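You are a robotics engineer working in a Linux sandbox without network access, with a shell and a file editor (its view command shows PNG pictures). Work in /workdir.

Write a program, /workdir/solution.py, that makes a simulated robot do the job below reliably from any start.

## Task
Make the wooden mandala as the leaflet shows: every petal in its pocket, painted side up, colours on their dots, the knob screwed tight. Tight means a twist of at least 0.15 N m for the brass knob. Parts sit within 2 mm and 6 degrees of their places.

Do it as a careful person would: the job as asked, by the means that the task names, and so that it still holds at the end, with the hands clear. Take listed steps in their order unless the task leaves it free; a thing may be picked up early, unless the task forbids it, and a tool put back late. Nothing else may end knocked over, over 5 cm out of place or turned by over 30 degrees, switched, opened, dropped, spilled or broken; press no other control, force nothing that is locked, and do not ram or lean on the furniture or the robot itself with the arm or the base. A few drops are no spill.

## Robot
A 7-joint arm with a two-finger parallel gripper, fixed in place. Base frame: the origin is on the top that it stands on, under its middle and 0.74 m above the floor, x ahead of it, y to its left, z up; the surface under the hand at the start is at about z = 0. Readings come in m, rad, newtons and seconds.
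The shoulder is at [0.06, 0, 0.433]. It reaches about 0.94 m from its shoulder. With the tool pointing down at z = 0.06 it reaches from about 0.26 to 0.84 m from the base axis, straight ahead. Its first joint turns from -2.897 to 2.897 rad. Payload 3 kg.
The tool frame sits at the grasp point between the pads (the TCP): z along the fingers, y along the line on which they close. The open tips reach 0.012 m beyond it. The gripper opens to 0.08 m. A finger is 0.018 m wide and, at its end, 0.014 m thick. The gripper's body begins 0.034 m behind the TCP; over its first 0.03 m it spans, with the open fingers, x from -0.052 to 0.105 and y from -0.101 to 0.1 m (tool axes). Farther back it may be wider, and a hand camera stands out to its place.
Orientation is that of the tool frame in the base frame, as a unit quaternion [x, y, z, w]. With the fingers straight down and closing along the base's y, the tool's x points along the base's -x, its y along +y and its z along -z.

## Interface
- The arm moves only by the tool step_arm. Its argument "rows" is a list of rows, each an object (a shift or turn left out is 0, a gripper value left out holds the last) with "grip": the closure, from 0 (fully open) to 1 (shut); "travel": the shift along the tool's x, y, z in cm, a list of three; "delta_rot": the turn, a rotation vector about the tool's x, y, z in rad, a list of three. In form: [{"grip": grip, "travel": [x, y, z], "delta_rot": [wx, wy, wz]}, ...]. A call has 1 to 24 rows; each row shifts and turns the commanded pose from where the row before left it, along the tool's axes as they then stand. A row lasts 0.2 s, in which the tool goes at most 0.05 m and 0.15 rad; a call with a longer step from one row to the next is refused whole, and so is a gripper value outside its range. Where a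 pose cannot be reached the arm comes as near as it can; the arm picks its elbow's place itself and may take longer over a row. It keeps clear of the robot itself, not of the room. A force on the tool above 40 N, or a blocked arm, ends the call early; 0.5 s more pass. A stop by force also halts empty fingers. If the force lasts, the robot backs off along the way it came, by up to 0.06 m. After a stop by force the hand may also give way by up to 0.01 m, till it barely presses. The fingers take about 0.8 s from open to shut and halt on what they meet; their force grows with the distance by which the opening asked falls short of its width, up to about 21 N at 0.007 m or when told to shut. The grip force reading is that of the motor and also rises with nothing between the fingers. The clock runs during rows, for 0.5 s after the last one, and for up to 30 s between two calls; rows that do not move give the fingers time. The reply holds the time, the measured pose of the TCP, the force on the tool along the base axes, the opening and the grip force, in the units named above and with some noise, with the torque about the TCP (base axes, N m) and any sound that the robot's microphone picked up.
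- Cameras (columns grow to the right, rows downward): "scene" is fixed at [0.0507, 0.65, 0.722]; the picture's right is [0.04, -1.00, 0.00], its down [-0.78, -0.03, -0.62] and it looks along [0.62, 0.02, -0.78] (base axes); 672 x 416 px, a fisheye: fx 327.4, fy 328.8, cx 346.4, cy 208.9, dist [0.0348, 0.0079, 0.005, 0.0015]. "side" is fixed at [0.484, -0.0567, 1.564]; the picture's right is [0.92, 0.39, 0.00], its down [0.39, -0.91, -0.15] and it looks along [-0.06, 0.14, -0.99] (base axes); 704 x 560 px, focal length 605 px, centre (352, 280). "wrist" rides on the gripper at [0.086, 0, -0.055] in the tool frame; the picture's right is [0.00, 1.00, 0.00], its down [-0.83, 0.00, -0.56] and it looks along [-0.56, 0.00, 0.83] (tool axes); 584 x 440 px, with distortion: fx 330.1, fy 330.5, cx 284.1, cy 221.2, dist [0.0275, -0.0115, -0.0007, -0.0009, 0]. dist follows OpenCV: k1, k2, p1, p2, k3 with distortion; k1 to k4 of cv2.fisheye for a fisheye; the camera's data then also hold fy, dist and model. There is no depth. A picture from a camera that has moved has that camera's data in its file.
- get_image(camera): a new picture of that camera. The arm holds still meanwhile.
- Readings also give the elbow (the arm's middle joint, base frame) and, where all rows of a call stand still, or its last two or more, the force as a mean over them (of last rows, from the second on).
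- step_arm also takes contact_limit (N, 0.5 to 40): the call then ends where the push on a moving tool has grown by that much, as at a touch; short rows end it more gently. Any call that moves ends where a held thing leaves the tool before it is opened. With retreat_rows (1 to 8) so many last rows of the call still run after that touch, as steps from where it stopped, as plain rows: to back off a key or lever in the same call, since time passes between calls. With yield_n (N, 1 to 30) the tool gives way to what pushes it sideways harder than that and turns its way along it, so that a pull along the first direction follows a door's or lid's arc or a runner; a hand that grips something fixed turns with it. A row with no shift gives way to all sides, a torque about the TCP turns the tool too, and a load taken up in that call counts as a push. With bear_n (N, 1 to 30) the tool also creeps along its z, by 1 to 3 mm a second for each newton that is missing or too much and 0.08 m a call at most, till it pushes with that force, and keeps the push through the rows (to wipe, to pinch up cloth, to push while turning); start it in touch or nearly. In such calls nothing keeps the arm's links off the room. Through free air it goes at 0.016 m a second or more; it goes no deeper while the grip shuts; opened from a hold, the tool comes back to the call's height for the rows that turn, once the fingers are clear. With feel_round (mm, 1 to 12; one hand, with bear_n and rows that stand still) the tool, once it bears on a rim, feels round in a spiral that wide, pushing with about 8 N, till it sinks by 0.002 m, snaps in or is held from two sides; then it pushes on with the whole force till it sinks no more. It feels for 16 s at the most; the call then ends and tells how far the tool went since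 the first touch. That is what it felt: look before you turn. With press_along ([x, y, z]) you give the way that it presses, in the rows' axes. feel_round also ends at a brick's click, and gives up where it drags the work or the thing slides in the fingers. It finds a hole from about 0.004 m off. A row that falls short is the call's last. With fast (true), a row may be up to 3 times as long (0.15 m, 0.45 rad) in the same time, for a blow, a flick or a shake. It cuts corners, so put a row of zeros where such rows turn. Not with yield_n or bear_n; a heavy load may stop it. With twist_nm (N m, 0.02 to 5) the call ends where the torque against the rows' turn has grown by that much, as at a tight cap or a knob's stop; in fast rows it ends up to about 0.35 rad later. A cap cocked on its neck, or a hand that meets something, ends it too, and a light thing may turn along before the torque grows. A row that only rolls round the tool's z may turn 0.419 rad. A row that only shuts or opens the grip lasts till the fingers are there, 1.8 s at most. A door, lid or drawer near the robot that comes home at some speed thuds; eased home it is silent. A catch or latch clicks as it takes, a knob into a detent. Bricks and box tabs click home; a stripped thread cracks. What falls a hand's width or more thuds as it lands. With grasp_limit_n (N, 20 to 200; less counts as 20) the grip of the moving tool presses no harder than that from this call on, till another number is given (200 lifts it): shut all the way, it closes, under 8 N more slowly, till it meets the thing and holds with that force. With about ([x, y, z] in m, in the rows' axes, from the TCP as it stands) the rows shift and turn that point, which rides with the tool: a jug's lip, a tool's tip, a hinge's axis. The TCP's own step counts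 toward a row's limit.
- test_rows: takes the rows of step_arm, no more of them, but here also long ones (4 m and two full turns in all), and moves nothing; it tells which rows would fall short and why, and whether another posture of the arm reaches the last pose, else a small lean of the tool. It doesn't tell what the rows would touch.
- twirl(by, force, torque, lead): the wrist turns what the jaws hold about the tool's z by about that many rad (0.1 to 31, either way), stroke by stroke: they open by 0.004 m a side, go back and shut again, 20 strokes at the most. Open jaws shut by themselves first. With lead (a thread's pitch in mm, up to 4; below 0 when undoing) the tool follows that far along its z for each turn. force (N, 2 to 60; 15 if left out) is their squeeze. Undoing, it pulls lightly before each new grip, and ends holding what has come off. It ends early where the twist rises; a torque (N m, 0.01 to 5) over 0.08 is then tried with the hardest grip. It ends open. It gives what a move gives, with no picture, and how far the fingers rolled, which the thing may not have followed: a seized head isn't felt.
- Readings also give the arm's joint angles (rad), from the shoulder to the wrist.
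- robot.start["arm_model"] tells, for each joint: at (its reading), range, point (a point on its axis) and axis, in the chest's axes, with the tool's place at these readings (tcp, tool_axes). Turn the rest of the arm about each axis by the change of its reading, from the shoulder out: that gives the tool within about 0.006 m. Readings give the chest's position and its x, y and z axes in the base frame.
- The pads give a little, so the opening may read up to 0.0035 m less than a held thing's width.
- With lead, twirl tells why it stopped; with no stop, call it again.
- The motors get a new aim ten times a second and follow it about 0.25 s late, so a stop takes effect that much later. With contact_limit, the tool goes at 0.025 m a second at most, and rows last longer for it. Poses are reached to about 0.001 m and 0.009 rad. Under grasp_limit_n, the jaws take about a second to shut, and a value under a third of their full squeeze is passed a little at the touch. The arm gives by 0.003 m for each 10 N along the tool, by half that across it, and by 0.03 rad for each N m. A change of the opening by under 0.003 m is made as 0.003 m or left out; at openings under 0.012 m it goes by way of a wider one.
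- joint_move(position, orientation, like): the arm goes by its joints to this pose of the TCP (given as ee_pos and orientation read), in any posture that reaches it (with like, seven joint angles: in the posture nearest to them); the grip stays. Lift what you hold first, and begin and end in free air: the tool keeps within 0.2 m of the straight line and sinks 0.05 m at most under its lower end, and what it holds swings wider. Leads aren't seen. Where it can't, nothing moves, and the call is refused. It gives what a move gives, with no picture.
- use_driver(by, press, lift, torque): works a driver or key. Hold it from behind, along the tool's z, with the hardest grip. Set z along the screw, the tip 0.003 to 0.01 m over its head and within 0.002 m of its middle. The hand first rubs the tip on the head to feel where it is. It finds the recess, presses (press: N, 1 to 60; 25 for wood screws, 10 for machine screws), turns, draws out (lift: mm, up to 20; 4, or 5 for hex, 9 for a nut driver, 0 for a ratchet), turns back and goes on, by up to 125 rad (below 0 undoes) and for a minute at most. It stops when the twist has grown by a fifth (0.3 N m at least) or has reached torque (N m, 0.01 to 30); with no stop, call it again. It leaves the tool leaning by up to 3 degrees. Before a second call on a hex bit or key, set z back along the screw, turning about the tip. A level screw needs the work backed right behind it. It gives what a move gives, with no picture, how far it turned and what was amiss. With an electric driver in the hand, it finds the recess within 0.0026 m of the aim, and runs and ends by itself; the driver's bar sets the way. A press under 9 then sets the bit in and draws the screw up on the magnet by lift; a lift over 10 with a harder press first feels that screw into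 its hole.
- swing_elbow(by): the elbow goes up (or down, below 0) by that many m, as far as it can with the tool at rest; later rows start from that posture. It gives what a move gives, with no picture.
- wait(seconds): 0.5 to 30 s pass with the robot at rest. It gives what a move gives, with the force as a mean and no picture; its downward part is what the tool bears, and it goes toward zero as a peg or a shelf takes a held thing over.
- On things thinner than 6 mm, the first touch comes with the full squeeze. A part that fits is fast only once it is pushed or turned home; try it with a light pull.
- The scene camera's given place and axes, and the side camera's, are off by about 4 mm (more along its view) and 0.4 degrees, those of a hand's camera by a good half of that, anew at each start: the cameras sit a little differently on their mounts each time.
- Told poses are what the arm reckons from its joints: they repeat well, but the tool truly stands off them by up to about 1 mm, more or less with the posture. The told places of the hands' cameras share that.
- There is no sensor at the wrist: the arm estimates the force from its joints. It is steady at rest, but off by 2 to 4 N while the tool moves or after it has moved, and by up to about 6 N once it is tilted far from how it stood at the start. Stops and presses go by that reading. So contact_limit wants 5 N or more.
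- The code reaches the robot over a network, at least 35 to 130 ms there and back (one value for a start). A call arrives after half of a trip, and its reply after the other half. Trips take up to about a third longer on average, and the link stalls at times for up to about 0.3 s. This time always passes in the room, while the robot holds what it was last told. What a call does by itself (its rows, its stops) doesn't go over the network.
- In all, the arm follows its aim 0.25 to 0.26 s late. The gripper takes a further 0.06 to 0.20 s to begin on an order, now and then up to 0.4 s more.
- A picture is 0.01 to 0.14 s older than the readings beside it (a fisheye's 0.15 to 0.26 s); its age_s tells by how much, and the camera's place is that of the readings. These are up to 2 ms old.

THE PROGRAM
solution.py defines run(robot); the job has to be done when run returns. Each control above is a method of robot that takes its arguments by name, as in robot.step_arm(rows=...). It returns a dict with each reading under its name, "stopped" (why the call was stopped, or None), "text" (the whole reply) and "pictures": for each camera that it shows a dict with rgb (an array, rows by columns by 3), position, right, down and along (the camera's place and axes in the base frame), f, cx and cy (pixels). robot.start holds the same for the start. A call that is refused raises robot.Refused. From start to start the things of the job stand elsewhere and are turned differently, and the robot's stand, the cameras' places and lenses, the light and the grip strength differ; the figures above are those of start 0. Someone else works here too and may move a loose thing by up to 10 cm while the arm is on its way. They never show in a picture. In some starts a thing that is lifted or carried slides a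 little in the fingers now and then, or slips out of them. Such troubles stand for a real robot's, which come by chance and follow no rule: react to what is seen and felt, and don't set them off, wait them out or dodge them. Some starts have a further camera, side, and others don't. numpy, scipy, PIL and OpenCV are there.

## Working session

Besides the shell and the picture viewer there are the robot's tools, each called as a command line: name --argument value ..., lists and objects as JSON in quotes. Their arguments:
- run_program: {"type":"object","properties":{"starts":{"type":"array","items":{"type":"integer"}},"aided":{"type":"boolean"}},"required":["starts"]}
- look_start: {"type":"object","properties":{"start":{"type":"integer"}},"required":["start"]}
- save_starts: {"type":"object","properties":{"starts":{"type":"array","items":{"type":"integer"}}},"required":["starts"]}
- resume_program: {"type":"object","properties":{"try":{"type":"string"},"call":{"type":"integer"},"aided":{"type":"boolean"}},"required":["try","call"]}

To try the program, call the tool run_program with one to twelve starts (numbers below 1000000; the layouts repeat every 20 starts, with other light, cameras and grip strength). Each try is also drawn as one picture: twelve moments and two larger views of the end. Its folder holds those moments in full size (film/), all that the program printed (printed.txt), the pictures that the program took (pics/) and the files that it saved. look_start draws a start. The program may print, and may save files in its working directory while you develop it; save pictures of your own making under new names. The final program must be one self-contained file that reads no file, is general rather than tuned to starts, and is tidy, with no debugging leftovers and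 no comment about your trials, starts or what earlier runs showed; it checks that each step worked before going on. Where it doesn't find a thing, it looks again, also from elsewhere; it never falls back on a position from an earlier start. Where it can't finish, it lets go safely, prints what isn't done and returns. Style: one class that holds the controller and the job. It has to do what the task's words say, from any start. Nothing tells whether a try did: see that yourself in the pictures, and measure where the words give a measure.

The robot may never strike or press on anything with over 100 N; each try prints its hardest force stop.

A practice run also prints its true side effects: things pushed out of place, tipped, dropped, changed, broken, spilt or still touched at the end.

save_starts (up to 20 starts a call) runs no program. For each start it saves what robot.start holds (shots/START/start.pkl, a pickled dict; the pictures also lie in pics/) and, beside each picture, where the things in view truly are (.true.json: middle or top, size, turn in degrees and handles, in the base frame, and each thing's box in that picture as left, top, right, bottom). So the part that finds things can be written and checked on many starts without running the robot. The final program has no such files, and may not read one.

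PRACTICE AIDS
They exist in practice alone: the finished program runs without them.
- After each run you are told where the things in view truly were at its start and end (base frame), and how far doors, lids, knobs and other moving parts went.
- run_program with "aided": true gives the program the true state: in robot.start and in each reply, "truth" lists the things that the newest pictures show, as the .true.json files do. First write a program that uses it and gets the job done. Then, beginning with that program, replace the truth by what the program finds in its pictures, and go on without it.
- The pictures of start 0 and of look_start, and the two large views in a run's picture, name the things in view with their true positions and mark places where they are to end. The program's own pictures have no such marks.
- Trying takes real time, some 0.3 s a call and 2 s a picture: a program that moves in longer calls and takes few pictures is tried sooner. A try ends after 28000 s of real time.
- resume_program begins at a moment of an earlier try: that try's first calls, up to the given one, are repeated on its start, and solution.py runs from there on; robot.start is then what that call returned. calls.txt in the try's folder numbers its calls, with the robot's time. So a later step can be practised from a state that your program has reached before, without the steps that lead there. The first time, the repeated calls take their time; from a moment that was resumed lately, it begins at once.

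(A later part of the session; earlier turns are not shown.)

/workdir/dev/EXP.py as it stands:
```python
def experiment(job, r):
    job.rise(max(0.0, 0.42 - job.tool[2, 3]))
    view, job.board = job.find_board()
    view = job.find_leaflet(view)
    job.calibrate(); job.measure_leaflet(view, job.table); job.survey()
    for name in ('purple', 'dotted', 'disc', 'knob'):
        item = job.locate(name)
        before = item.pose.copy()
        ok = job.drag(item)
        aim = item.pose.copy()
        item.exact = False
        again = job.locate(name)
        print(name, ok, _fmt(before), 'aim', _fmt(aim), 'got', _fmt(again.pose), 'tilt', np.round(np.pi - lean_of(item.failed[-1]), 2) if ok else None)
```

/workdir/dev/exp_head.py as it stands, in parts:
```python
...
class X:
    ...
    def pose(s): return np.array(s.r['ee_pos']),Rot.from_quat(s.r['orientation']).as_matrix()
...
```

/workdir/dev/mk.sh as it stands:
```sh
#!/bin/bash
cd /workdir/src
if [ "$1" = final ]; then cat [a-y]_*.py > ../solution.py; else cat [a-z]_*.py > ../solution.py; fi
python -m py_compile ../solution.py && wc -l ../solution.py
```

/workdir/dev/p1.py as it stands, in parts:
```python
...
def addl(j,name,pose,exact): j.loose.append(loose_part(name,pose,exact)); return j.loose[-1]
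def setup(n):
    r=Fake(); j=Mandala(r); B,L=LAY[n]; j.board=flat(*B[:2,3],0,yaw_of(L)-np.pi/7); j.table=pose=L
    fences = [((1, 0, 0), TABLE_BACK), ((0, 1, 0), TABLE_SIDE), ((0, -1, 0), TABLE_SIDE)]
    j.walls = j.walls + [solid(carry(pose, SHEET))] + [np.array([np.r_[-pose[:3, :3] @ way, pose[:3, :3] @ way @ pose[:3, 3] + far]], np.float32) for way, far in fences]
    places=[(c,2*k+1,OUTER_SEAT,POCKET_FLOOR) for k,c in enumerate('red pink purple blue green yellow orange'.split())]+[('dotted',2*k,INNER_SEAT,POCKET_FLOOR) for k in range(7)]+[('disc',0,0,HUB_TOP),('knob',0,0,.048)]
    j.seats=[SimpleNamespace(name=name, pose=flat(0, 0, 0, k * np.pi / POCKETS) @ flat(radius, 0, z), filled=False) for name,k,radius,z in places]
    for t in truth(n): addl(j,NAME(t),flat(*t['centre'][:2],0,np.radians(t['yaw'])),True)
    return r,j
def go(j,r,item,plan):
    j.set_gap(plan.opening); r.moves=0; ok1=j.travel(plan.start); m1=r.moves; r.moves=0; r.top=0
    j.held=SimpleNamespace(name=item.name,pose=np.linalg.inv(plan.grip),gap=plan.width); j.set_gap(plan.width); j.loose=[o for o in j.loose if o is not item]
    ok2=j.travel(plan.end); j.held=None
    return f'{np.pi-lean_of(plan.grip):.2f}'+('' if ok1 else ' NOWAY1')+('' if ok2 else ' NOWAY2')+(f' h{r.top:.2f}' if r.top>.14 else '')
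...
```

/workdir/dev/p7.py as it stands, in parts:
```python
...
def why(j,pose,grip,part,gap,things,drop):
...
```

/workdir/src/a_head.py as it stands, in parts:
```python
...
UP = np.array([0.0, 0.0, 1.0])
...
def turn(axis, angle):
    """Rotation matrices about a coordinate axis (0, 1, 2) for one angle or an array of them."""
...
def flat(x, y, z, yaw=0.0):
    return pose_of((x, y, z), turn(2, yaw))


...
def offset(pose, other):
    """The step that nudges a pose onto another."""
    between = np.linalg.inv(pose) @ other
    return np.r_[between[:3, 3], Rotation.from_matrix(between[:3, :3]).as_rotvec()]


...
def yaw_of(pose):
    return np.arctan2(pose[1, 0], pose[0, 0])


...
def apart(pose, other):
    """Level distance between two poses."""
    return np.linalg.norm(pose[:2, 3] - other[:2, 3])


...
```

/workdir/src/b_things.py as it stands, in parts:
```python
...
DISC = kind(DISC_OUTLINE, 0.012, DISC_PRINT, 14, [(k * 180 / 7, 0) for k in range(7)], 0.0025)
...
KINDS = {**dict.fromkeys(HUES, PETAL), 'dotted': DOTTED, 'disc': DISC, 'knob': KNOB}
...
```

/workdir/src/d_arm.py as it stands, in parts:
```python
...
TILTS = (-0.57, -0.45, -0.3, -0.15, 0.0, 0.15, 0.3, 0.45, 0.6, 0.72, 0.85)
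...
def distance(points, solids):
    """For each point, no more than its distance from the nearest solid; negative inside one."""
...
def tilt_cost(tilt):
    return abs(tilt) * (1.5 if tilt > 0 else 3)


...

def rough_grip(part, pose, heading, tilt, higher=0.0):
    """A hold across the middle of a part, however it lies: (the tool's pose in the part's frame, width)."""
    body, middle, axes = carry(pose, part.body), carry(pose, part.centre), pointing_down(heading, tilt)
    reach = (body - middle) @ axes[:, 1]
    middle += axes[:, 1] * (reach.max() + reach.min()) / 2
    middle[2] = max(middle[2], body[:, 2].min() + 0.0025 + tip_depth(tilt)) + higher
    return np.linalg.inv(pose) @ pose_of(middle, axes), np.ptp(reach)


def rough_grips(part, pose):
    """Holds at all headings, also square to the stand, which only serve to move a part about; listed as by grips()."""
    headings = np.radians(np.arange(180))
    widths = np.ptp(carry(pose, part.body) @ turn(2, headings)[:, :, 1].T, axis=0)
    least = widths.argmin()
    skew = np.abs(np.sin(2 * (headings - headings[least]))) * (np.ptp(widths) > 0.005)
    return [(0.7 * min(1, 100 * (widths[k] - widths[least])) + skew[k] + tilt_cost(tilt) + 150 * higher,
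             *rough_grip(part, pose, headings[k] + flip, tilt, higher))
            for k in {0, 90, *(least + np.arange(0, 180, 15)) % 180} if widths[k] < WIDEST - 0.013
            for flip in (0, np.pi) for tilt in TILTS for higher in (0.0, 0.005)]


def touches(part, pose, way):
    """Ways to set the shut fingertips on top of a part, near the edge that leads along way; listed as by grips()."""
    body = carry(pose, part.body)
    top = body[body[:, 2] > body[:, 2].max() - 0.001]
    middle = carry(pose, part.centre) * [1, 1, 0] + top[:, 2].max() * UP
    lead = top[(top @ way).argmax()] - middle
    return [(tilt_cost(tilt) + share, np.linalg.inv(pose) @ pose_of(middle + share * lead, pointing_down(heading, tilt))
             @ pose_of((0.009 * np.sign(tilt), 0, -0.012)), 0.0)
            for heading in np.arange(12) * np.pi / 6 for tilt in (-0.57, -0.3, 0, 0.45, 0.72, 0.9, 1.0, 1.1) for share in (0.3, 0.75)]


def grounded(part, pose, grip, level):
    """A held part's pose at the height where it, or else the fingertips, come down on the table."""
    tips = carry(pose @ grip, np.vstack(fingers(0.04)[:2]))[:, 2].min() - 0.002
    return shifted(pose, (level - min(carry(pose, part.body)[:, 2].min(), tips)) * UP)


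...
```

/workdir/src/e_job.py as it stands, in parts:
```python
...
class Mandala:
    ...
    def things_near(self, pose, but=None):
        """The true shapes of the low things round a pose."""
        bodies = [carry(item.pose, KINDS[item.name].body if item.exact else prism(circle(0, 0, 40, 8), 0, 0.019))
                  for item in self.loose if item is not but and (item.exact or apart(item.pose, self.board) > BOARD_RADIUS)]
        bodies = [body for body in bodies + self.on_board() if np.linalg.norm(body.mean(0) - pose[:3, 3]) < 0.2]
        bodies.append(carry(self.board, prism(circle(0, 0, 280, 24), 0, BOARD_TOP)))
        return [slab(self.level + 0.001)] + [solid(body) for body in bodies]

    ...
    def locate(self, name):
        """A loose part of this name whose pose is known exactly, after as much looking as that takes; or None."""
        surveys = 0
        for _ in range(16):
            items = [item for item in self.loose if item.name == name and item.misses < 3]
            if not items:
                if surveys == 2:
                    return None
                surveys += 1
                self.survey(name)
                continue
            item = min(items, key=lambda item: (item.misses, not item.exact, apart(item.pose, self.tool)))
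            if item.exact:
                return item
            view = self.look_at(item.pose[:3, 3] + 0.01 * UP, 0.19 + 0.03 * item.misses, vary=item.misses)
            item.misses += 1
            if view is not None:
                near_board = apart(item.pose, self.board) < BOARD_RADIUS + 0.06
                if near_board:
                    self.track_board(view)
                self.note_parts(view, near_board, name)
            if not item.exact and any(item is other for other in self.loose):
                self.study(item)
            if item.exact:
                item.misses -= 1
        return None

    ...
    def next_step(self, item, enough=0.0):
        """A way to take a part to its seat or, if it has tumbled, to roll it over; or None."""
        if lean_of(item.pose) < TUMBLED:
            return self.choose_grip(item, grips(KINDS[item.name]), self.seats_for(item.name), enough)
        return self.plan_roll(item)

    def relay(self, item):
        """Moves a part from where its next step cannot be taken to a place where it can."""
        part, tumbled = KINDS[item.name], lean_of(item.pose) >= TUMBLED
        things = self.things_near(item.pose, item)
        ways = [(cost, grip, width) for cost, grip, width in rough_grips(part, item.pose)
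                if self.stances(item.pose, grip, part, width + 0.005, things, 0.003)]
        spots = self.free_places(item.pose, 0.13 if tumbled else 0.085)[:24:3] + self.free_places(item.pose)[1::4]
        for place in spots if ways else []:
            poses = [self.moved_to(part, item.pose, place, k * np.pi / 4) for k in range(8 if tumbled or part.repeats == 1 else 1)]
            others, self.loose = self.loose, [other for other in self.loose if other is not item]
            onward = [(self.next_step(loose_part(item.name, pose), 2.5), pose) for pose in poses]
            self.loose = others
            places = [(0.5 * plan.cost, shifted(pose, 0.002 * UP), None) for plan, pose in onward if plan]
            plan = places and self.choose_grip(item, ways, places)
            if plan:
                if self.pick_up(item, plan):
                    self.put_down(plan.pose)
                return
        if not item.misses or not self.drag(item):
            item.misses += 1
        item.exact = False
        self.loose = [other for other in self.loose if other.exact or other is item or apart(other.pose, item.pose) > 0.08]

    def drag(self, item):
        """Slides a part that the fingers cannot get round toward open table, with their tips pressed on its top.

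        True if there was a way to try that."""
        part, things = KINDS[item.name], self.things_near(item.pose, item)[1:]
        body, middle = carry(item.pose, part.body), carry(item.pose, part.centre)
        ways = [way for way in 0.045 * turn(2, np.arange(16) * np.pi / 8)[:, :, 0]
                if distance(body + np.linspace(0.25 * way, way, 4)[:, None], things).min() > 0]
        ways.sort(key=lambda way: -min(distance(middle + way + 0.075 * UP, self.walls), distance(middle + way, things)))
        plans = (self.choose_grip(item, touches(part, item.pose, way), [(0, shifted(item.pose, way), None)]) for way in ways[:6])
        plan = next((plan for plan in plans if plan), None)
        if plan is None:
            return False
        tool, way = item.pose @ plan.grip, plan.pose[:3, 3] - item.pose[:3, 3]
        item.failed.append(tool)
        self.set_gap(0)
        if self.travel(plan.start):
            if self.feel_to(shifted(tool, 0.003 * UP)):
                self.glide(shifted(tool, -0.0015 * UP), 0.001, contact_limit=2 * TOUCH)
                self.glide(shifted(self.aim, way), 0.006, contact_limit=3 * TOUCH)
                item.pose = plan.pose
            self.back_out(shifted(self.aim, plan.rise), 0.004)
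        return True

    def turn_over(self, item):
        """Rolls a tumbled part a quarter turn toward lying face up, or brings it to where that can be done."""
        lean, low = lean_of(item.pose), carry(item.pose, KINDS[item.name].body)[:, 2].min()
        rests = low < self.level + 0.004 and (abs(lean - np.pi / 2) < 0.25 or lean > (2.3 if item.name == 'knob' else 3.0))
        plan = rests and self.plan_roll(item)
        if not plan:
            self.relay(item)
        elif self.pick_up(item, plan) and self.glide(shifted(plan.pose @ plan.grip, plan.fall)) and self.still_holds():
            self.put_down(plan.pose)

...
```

run_program --starts '[122,118]' --aided true

```text
start 122: the program ran to its end; ended at 120 s after 70 calls; force stops 1, the hardest at 40 N; side effects: none; picture: runs/033_start122/film.png
truly, at the start (base frame, m): red petal middle [0.374, 0.018, 0.008], turned -143.0 degrees; orange petal middle [0.013, -0.203, 0.008], turned -134.0 degrees; yellow petal middle [0.654, -0.11, 0.008], turned -102.0 degrees; green petal middle [0.181, -0.288, 0.008], turned -65.0 degrees; blue petal middle [0.715, -0.45, 0.008], turned -115.0 degrees; purple petal middle [0.185, 0.0, 0.008], turned -108.0 degrees; pink petal middle [0.743, -0.13, 0.008], turned 13.0 degrees; dotted petal middle [0.716, 0.017, 0.01], turned -4.0 degrees; dotted petal middle [0.161, -0.13, 0.01], turned -52.0 degrees; dotted petal middle [0.848, -0.155, 0.01], turned -16.0 degrees; dotted petal middle [0.101, -0.221, 0.01], turned 133.0 degrees; dotted petal middle [0.846, -0.283, 0.01], turned -128.0 degrees; dotted petal middle [0.002, -0.441, 0.01], turned -86.0 degrees; dotted petal middle [0.565, -0.217, 0.01], turned -29.0 degrees;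 scalloped disc middle [-0.051, -0.308, 0.006], turned -161.0 degrees; brass knob middle [0.091, -0.456, 0.009], turned 141.0 degrees
truly, at the end (base frame, m): red petal middle [0.374, 0.018, 0.008], turned -143.0 degrees; orange petal middle [0.013, -0.203, 0.008], turned -134.0 degrees; yellow petal middle [0.654, -0.11, 0.008], turned -102.0 degrees; green petal middle [0.181, -0.288, 0.008], turned -65.0 degrees; blue petal middle [0.715, -0.45, 0.008], turned -115.0 degrees; purple petal middle [0.185, 0.0, 0.008], turned -108.0 degrees; pink petal middle [0.743, -0.13, 0.008], turned 13.0 degrees; dotted petal middle [0.716, 0.017, 0.01], turned -4.0 degrees; dotted petal middle [0.175, -0.122, 0.01], turned -52.0 degrees; dotted petal middle [0.848, -0.155, 0.01], turned -16.0 degrees; dotted petal middle [0.101, -0.221, 0.01], turned 133.0 degrees; dotted petal middle [0.846, -0.283, 0.01], turned -128.0 degrees; dotted petal middle [0.002, -0.441, 0.01], turned -86.0 degrees; dotted petal middle [0.565, -0.217, 0.01], turned -29.0 degrees; scalloped disc middle [-0.053, -0.308, 0.006], turned -161.0 degrees; brass knob middle [0.091, -0.455, 0.009], turned 141.0 degrees
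purple True <185.3 -1.0 -0.4 y-107.6 l0.0> aim <230.3 -1.0 -0.4 y-107.6 l0.0> got <185.6 -0.8 -0.4 y-107.5 l0.0> tilt 0.9
dotted True <161.5 -130.1 -0.4 y-51.6 l0.0> aim <203.1 -112.9 -0.4 y-51.6 l0.0> got <176.1 -123.0 -0.4 y-52.2 l0.0> tilt 0.72
disc True <-51.1 -308.8 -0.4 y19.2 l0.0> aim <-96.1 -308.8 -0.4 y19.2 l0.0> got <-53.0 -309.3 -0.4 y19.4 l0.0> tilt 0.0
knob True <91.8 -456.4 -0.4 y-0.4 l0.0> aim <74.6 -414.9 -0.4 y-0.4 l0.0> got <90.7 -456.4 -0.4 y-0.0 l0.0> tilt 0.3

start 118: the program ran to its end; ended at 114 s after 64 calls; force stops 2, the hardest at 40 N; side effects: none; picture: runs/033_start118/film.png
truly, at the start (base frame, m): red petal middle [0.501, 0.235, 0.008], turned -72.0 degrees; orange petal middle [0.117, -0.204, 0.008], turned -42.0 degrees; yellow petal middle [0.586, 0.306, 0.008], turned -109.0 degrees; green petal middle [0.317, -0.143, 0.008], turned -124.0 degrees; blue petal middle [0.757, 0.164, 0.008], turned 60.0 degrees; purple petal middle [0.186, -0.015, 0.008], turned -56.0 degrees; pink petal middle [0.677, 0.203, 0.008], turned 79.0 degrees; dotted petal middle [0.363, 0.298, 0.01], turned 89.0 degrees; dotted petal middle [0.347, -0.252, 0.01], turned -155.0 degrees; dotted petal middle [0.59, 0.161, 0.01], turned -146.0 degrees; dotted petal middle [0.238, -0.248, 0.01], turned 167.0 degrees; dotted petal middle [0.641, 0.125, 0.01], turned -29.0 degrees; dotted petal middle [0.307, -0.358, 0.01], turned -60.0 degrees; dotted petal middle [0.55, 0.422, 0.01], turned -33.0 degrees; scalloped disc middle [0.216, -0.419, 0.006], turned -138.0 degrees; brass knob middle [0.25, -0.173, 0.009], turned 117.0 degrees
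truly, at the end (base frame, m): red petal middle [0.501, 0.235, 0.008], turned -72.0 degrees; orange petal middle [0.117, -0.204, 0.008], turned -42.0 degrees; yellow petal middle [0.586, 0.306, 0.008], turned -109.0 degrees; green petal middle [0.317, -0.143, 0.008], turned -124.0 degrees; blue petal middle [0.757, 0.164, 0.008], turned 60.0 degrees; purple petal middle [0.189, -0.017, 0.008], turned -57.0 degrees; pink petal middle [0.677, 0.203, 0.008], turned 79.0 degrees; dotted petal middle [0.363, 0.298, 0.01], turned 89.0 degrees; dotted petal middle [0.347, -0.252, 0.01], turned -155.0 degrees; dotted petal middle [0.59, 0.161, 0.01], turned -146.0 degrees; dotted petal middle [0.153, -0.289, 0.01], turned 171.0 degrees; dotted petal middle [0.641, 0.125, 0.01], turned -29.0 degrees; dotted petal middle [0.307, -0.358, 0.01], turned -60.0 degrees; dotted petal middle [0.55, 0.422, 0.01], turned -33.0 degrees; scalloped disc middle [0.228, -0.431, 0.006], turned -139.0 degrees; brass knob middle [0.248, -0.171, 0.009], turned 117.0 degrees
purple True <187.4 -15.4 0.1 y-55.8 l0.0> aim <219.2 -47.2 0.1 y-55.8 l0.0> got <190.2 -17.2 0.1 y-56.6 l0.0> tilt 0.9
dotted True <239.1 -247.7 0.2 y167.0 l0.0> aim <207.3 -279.5 0.2 y167.0 l0.0> got <308.1 -358.4 0.2 y-59.8 l0.0> tilt 0.45
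disc True <217.5 -418.8 0.2 y15.9 l0.0> aim <249.3 -450.6 0.2 y15.9 l0.0> got <228.4 -430.9 0.2 y15.6 l0.0> tilt 0.0
knob True <251.2 -172.7 0.2 y0.1 l0.0> aim <219.4 -140.9 0.2 y0.1 l0.0> got <248.8 -171.2 0.2 y-0.2 l0.0> tilt 0.0
```

```bash
cd /workdir; for d in runs/033_start122 runs/033_start118; do grep -A9 "> drag" $d/trace.txt | grep "call\|feel\|drag" | cut -c1-220; done
```

```text
> drag {name=purple pose=<185.3 -1.0 -0.4 y-107.6 l0.0> exact=True misses=0} @49.3
< drag = True  cpu 0.3
      pic 13 call 38
> drag {name=dotted pose=<161.5 -130.1 -0.4 y-51.6 l0.0> exact=True misses=0} @63.8
    call 43 step_arm [0.1817, -0.1219, 0.0342] F [1.7, -0.8, 3.4] [0.37, 0.38, 0.29] gap 0.0 28.8 stopped in row 5: the force on the tool changed by as much as was aske 
< drag = True  cpu 0.8
      pic 14 call 48
> drag {name=disc pose=<-51.1 -308.8 -0.4 y19.2 l0.0> exact=True misses=0} @84.2
    call 55 step_arm [-0.0636, -0.3107, 0.0245] F [-1.3, -1.1, 0.6] [0.33, -0.17, -0.05] gap 0.0 0.0 stopped in row 3: the force on the tool passed its limit at 40 N (the  ['stops so far: 1, the hardest at 40 N', 'stoppe
< drag = True  cpu 0.4
      pic 16 call 59
> drag {name=knob pose=<91.8 -456.4 -0.4 y-0.4 l0.0> exact=True misses=0} @101.4
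    call 65 step_arm [0.0964, -0.4553, 0.0317] F [3.1, -0.3, 1.0] [0.21, 0.23, -0.07] gap 0.0 32.7 stopped in row 5: the force on the tool changed by as much as was aske 
< drag = True  cpu 0.8
      pic 18 call 70
> drag {name=purple pose=<187.4 -15.4 0.1 y-55.8 l0.0> exact=True misses=0} @44.9
< drag = True  cpu 0.4
      pic 12 call 35
> drag {name=dotted pose=<239.1 -247.7 0.2 y167.0 l0.0> exact=True misses=0} @62.4
< drag = True  cpu 1.1
      pic 14 call 46
> drag {name=disc pose=<217.5 -418.8 0.2 y15.9 l0.0> exact=True misses=0} @78.7
    call 51 step_arm [0.2402, -0.442, 0.0243] F [-0.2, -0.3, 0.5] [0.12, -0.05, -0.06] gap 0.0 0.4 stopped in row 6: the force on the tool passed its limit at 40 N (the  ['stops so far: 1, the hardest at 40 N', 'stopped 
< drag = True  cpu 0.3
      pic 15 call 55
> drag {name=knob pose=<251.2 -172.7 0.2 y0.1 l0.0> exact=True misses=0} @96.3
    call 60 step_arm [0.2461, -0.1678, 0.0293] F [1.0, -0.2, -2.0] [0.04, 0.04, 0.07] gap 0.0 0.1 stopped in row 3: the force on the tool passed its limit at 40 N (the  ['stops so far: 2, the hardest at 40 N', 'stopped i
< drag = True  cpu 0.8
      pic 16 call 64
```

```bash
cd /workdir; rm dev/EXP.py; python - <<'E'
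import re
p='src/d_arm.py'; s=open(p).read()
a=s.index('def touches('); b=s.index('def grounded(')
s=s[:a]+s[b:]
s=s.replace('''def rough_grip(part, pose, heading, tilt, higher=0.0):
    """A hold across the middle of a part, however it lies: (the tool's pose in the part's frame, width)."""''','''def rough_grip(part, pose, heading, tilt, higher=0.0, short=0.0):
    """A hold across a part, however it lies, at its middle or short of it: (the tool's pose in the part's frame, width)."""''')
s=s.replace('''    middle += axes[:, 1] * (reach.max() + reach.min()) / 2
    middle[2] = max''','''    middle += axes[:, 1] * (reach.max() + reach.min()) / 2 + turn(2, heading)[:, 0] * short * np.sign(tilt)
    middle[2] = max''')
s=s.replace('''+ tilt_cost(tilt) + 150 * higher,
             *rough_grip(part, pose, headings[k] + flip, tilt, higher))''','''+ tilt_cost(tilt) + 150 * higher + 200 * short,
             *rough_grip(part, pose, headings[k] + flip, tilt, higher, short))''')
s=s.replace('''for flip in (0, np.pi) for tilt in TILTS for higher in (0.0, 0.005)]''','''for flip in (0, np.pi) for tilt in TILTS for higher in (0.0, 0.005)
            for short in ((0.0, 0.005, 0.009) if abs(tilt) > 0.4 else [0.0])]''')
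open(p,'w').write(s)
p='src/e_job.py'; s=open(p).read()
a=s.index('    def drag('); b=s.index('    def turn_over(')
s=s[:a]+s[b:]
s=s.replace('''        if not item.misses or not self.drag(item):
            item.misses += 1
''','''        item.misses += 1
''')
open(p,'w').write(s)
E
cd dev; cat > q2.py <<'E'
from lib import *
# sign check: a positive short has to move the tool back along its own -z (level part)
for tilt in (.85,-.57):
    a=rough_grip(DISC,np.eye(4),0.3,tilt)[0]; b=rough_grip(DISC,np.eye(4),0.3,tilt,0,.009)[0]
    print(tilt,offset(a,b)[:3]*1e3)
E
python q2.py
cat > p6.py <<'E'
from p1 import *
rng=np.random.default_rng(int(sys.argv[1])); n=0
while n<int(sys.argv[2]):
    lay=rng.integers(20); r,j=setup(lay)
    name=rng.choice(['purple','purple','dotted','dotted','dotted','disc','knob'])
    R=rng.uniform(.165,.2); a=rng.uniform(-1.7,1.2); pose=flat(R*np.cos(a),R*np.sin(a),0,rng.uniform(-3.14,3.14))
    loc=np.linalg.inv(j.table)@pose
    if apart(pose,j.board)<.185 or abs(loc[1,3])>.47 or not -.33<loc[0,3]<.3 or (loc[0,3]>.12 and abs(loc[1,3])<.26): continue
    if distance(pose[:3,3]+.08*UP,j.stand[:1])<.008: continue
    n+=1
    j.loose=[o for o in j.loose if apart(o.pose,pose)>.075]
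    item=addl(j,name,pose,True); t0=time.time(); item.misses=1
    plan=j.next_step(item); s=f'L{lay} {name} {pose[0,3]*1e3:.0f} {pose[1,3]*1e3:.0f} y{np.degrees(yaw_of(pose)):.0f}: '
    if plan is None:
        res=[]; j.pick_up=lambda item,plan:res.append(plan); j.relay(item)
        if not res: print(s,'IMPOSSIBLE',f'{time.time()-t0:.0f}s',flush=True); continue
        plan=res[0]; s+='RELAY '
    o=go(j,r,item,plan)
    if 'NOWAY' in o or time.time()-t0>12: print(s,o,f'{time.time()-t0:.0f}s',flush=True)
print('done',n)
E
export OMP_NUM_THREADS=1 OPENBLAS_NUM_THREADS=1; (timeout 500 python p6.py 1 60 > o1.txt 2>&1 &) ; timeout 500 python p6.py 2 60 > o2.txt 2>&1; sleep 20; cat o1.txt o2.txt
```

```text
0.85 [-5.9398  0.     -6.7615]
-0.57 [ 7.5771 -0.     -4.8567]
L6 knob 180 2 y-171: RELAY  0.45 NOWAY2 6s
L14 dotted 45 -189 y84:  0.00 NOWAY1 1s
L18 dotted 167 22 y42:  IMPOSSIBLE 1s
L18 purple 176 -22 y-26:  IMPOSSIBLE 1s
L18 purple 160 -53 y50:  IMPOSSIBLE 1s
done 60
L14 purple 74 -151 y138:  IMPOSSIBLE 2s
L14 purple 0 -170 y44: RELAY  0.30 NOWAY1 h0.23 4s
L0 dotted 70 -153 y118:  IMPOSSIBLE 1s
L14 purple 52 -185 y160: RELAY  0.15 NOWAY1 h0.30 4s
done 60
```

```bash
cd /workdir/dev; export OMP_NUM_THREADS=1 OPENBLAS_NUM_THREADS=1; cat > q3.py <<'E'
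from p7 import *
ys=[];xs=[]
for n in range(20):
    r,j=setup(n); L=np.array([(np.linalg.inv(j.table)@i.pose)[:2,3] for i in j.loose]); base=np.linalg.inv(j.table)[:2,3]
    print(n,'board',j.board[:2,3].round(3),'base in table',base.round(2),'yaw',round(np.degrees(yaw_of(j.table))),'x',L[:,0].min().round(2),L[:,0].max().round(2),'y',L[:,1].min().round(2),L[:,1].max().round(2))
for n,name,x,y,yaw in [(18,'dotted',167,22,42),(18,'purple',176,-22,-26),(18,'purple',160,-53,50),(14,'purple',74,-151,138),(0,'dotted',70,-153,118)]:
    r,j=setup(n); pose=flat(x/1e3,y/1e3,0,np.radians(yaw)); j.loose=[o for o in j.loose if apart(o.pose,pose)>.075]
    item=addl(j,name,pose,True); part=KINDS[name]; things=j.things_near(pose,item)
    print(n,name,x,y,(np.linalg.inv(j.table)@pose)[:2,3],dict(collections.Counter(why(j,pose,g,part,w+0.005,things,.003) for _,g,w in rough_grips(part,pose))))
E
python q3.py
```

```text
0 board [0.479 0.048] base in table [-0.3  -0.39] yaw -45 x -0.26 0.29 y -0.51 0.39
1 board [ 0.302 -0.027] base in table [-0.3   0.04] yaw 0 x -0.18 0.23 y -0.4 0.39
2 board [ 0.368 -0.207] base in table [-0.2  -0.36] yaw -90 x -0.22 0.25 y -0.41 0.48
3 board [ 0.41 -0.03] base in table [-0.32 -0.27] yaw -45 x -0.32 0.24 y -0.44 0.43
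4 board [ 0.317 -0.3  ] base in table [-0.3  -0.32] yaw -90 x -0.16 0.24 y -0.45 0.47
5 board [0.302 0.168] base in table [-0.3  -0.17] yaw 0 x -0.12 0.3 y -0.43 0.45
6 board [ 0.191 -0.231] base in table [-0.31 -0.02] yaw -45 x -0.22 0.28 y -0.49 0.39
7 board [0.302 0.072] base in table [-0.31 -0.07] yaw 0 x -0.28 0.27 y -0.43 0.44
8 board [0.299 0.171] base in table [-0.3  -0.17] yaw 0 x -0.26 0.23 y -0.4 0.46
9 board [0.299 0.177] base in table [-0.31 -0.16] yaw 0 x -0.22 0.23 y -0.45 0.46
10 board [ 0.32  -0.303] base in table [-0.31 -0.32] yaw -90 x -0.28 0.24 y -0.48 0.45
11 board [0.296 0.072] base in table [-0.3  -0.07] yaw 0 x -0.22 0.25 y -0.37 0.43
12 board [ 0.26  -0.159] base in table [-0.3  -0.07] yaw -45 x -0.21 0.26 y -0.4 0.35
13 board [0.299 0.171] base in table [-0.3 -0.2] yaw 0 x -0.2 0.2 y -0.45 0.43
14 board [0.305 0.27 ] base in table [-0.3  -0.26] yaw 0 x -0.28 0.2 y -0.44 0.41
15 board [0.302 0.075] base in table [-0.31 -0.07] yaw 0 x -0.19 0.29 y -0.45 0.45
16 board [0.302 0.069] base in table [-0.31 -0.07] yaw 0 x -0.29 0.26 y -0.42 0.49
17 board [ 0.335 -0.09 ] base in table [-0.29 -0.16] yaw -45 x -0.26 0.28 y -0.47 0.47
18 board [0.407 0.045] base in table [-0.25 -0.34] yaw -45 x -0.21 0.22 y -0.49 0.34
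19 board [ 0.371 -0.303] base in table [-0.3  -0.37] yaw -90 x -0.17 0.31 y -0.42 0.4
18 dotted 167 22 [-0.1499 -0.2107] {'hand-wall2': 259, 'hand-wall5': 595, 'hand-wall0': 139, 'hand-wall3': 291, 'handthings': 4}
18 purple 176 -22 [-0.1124 -0.2355] {'hand-wall2': 208, 'hand-wall5': 589, 'hand-wall0': 186, 'hand-wall3': 283, 'handthings': 22}
18 purple 160 -53 [-0.1018 -0.2687] {'hand-wall2': 247, 'hand-wall5': 596, 'hand-wall0': 199, 'hand-wall3': 246}
14 purple 74 -151 [-0.231 -0.416] {'hand-wall2': 383, 'hand-wall5': 316, 'hand-wall3': 105, 'hand-wall0': 384, 'handwalls': 24, 'links low': 76}
0 dotted 70 -153 [-0.14   -0.4525] {'hand-wall2': 384, 'hand-wall5': 297, 'hand-wall3': 118, 'hand-wall0': 382, 'handwalls': 31, 'hand-wall9': 76}
```

```bash
cd /workdir/dev; ./mk.sh; export OMP_NUM_THREADS=1 OPENBLAS_NUM_THREADS=1; (timeout 560 python p1.py 0 1 2 3 4 5 6 7 8 9 > o1.txt 2>&1 &) ; timeout 560 python p1.py 10 11 12 13 14 15 16 17 18 19 > o2.txt 2>&1; sleep 15; cat o1.txt o2.txt | cut -c1-260
```

```text
1802 ../solution.py
0 14s blu 0.15 | dot 0.60 | dot RELAY 0.60 > 0.00 | dis 0.15
1 23s gre 0.15 | blu 0.15 | dot 0.85
2 32s gre 0.15 | ora 0.60 | pur RELAY 0.85 > 0.00 | blu 0.45 | dot 0.72 | dot 0.30 | dot RELAY 0.60 > 0.00 | dot 0.30 | dis 0.15 | kno RELAY 0.30 > 0.00
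3 18s dot 0.72
4 7s pin 0.45 | blu 0.45 | dot 0.15
5 27s yel RELAY 0.85 > 0.00 | ora 0.30 | pur 0.72 | blu 0.15 | dot 0.72 | dis 0.30
6 31s gre 0.30 | ora 0.15 | blu RELAY 0.85 > 0.72 | dot 0.15 | dot 0.45 | dot 0.45
7 38s gre 0.15 | red RELAY 0.00 > 0.00 | pur RELAY 0.72 > 0.00 | dot 0.72 | kno RELAY 0.45 > 0.00
8 33s ora 0.15 | red 0.15 | blu 0.15 | dot 0.30 | dot RELAY 0.72 > 0.00 | dot 0.15
9 35s pur 0.15 | kno RELAY 0.15 > 0.00
10 14s yel 0.30 | ora 0.15 | dot RELAY 0.15 > 0.00
11 37s gre 0.72 | yel 0.45 | ora 0.15 | pur RELAY 0.72 > 0.00 | blu RELAY 0.00 > 0.15
12 25s gre 0.60 | yel 0.45 | pin 0.45 | blu 0.72 | dot 0.30 | dot RELAY 0.60 > 0.00
13 29s red RELAY 0.60 > 0.00 | blu 0.15 | dot 0.15 | dot 0.30 | dis 0.45
14 19s gre 0.30 | pur 0.85 | dot RELAY 0.00 > 0.00 | dot 0.30
15 28s gre 0.15 | yel 0.15 | blu RELAY 0.00 > 0.00 | dot 0.72 | dot 0.45
16 29s gre 0.15 | red 0.45 | pur RELAY 0.72 > 0.00 | dot 0.72 | dot 0.15
17 30s pur 0.85 | dot RELAY 0.60 > 0.00 | dot 0.15 | dot 0.30 | dis 0.30
18 14s pur RELAY 0.85 > 0.30 | dot 0.30
19 26s gre RELAY 0.15 > 0.00 | pur 0.85 | dot 0.72 | dot 0.30 | kno RELAY 0.15 > 0.00
```

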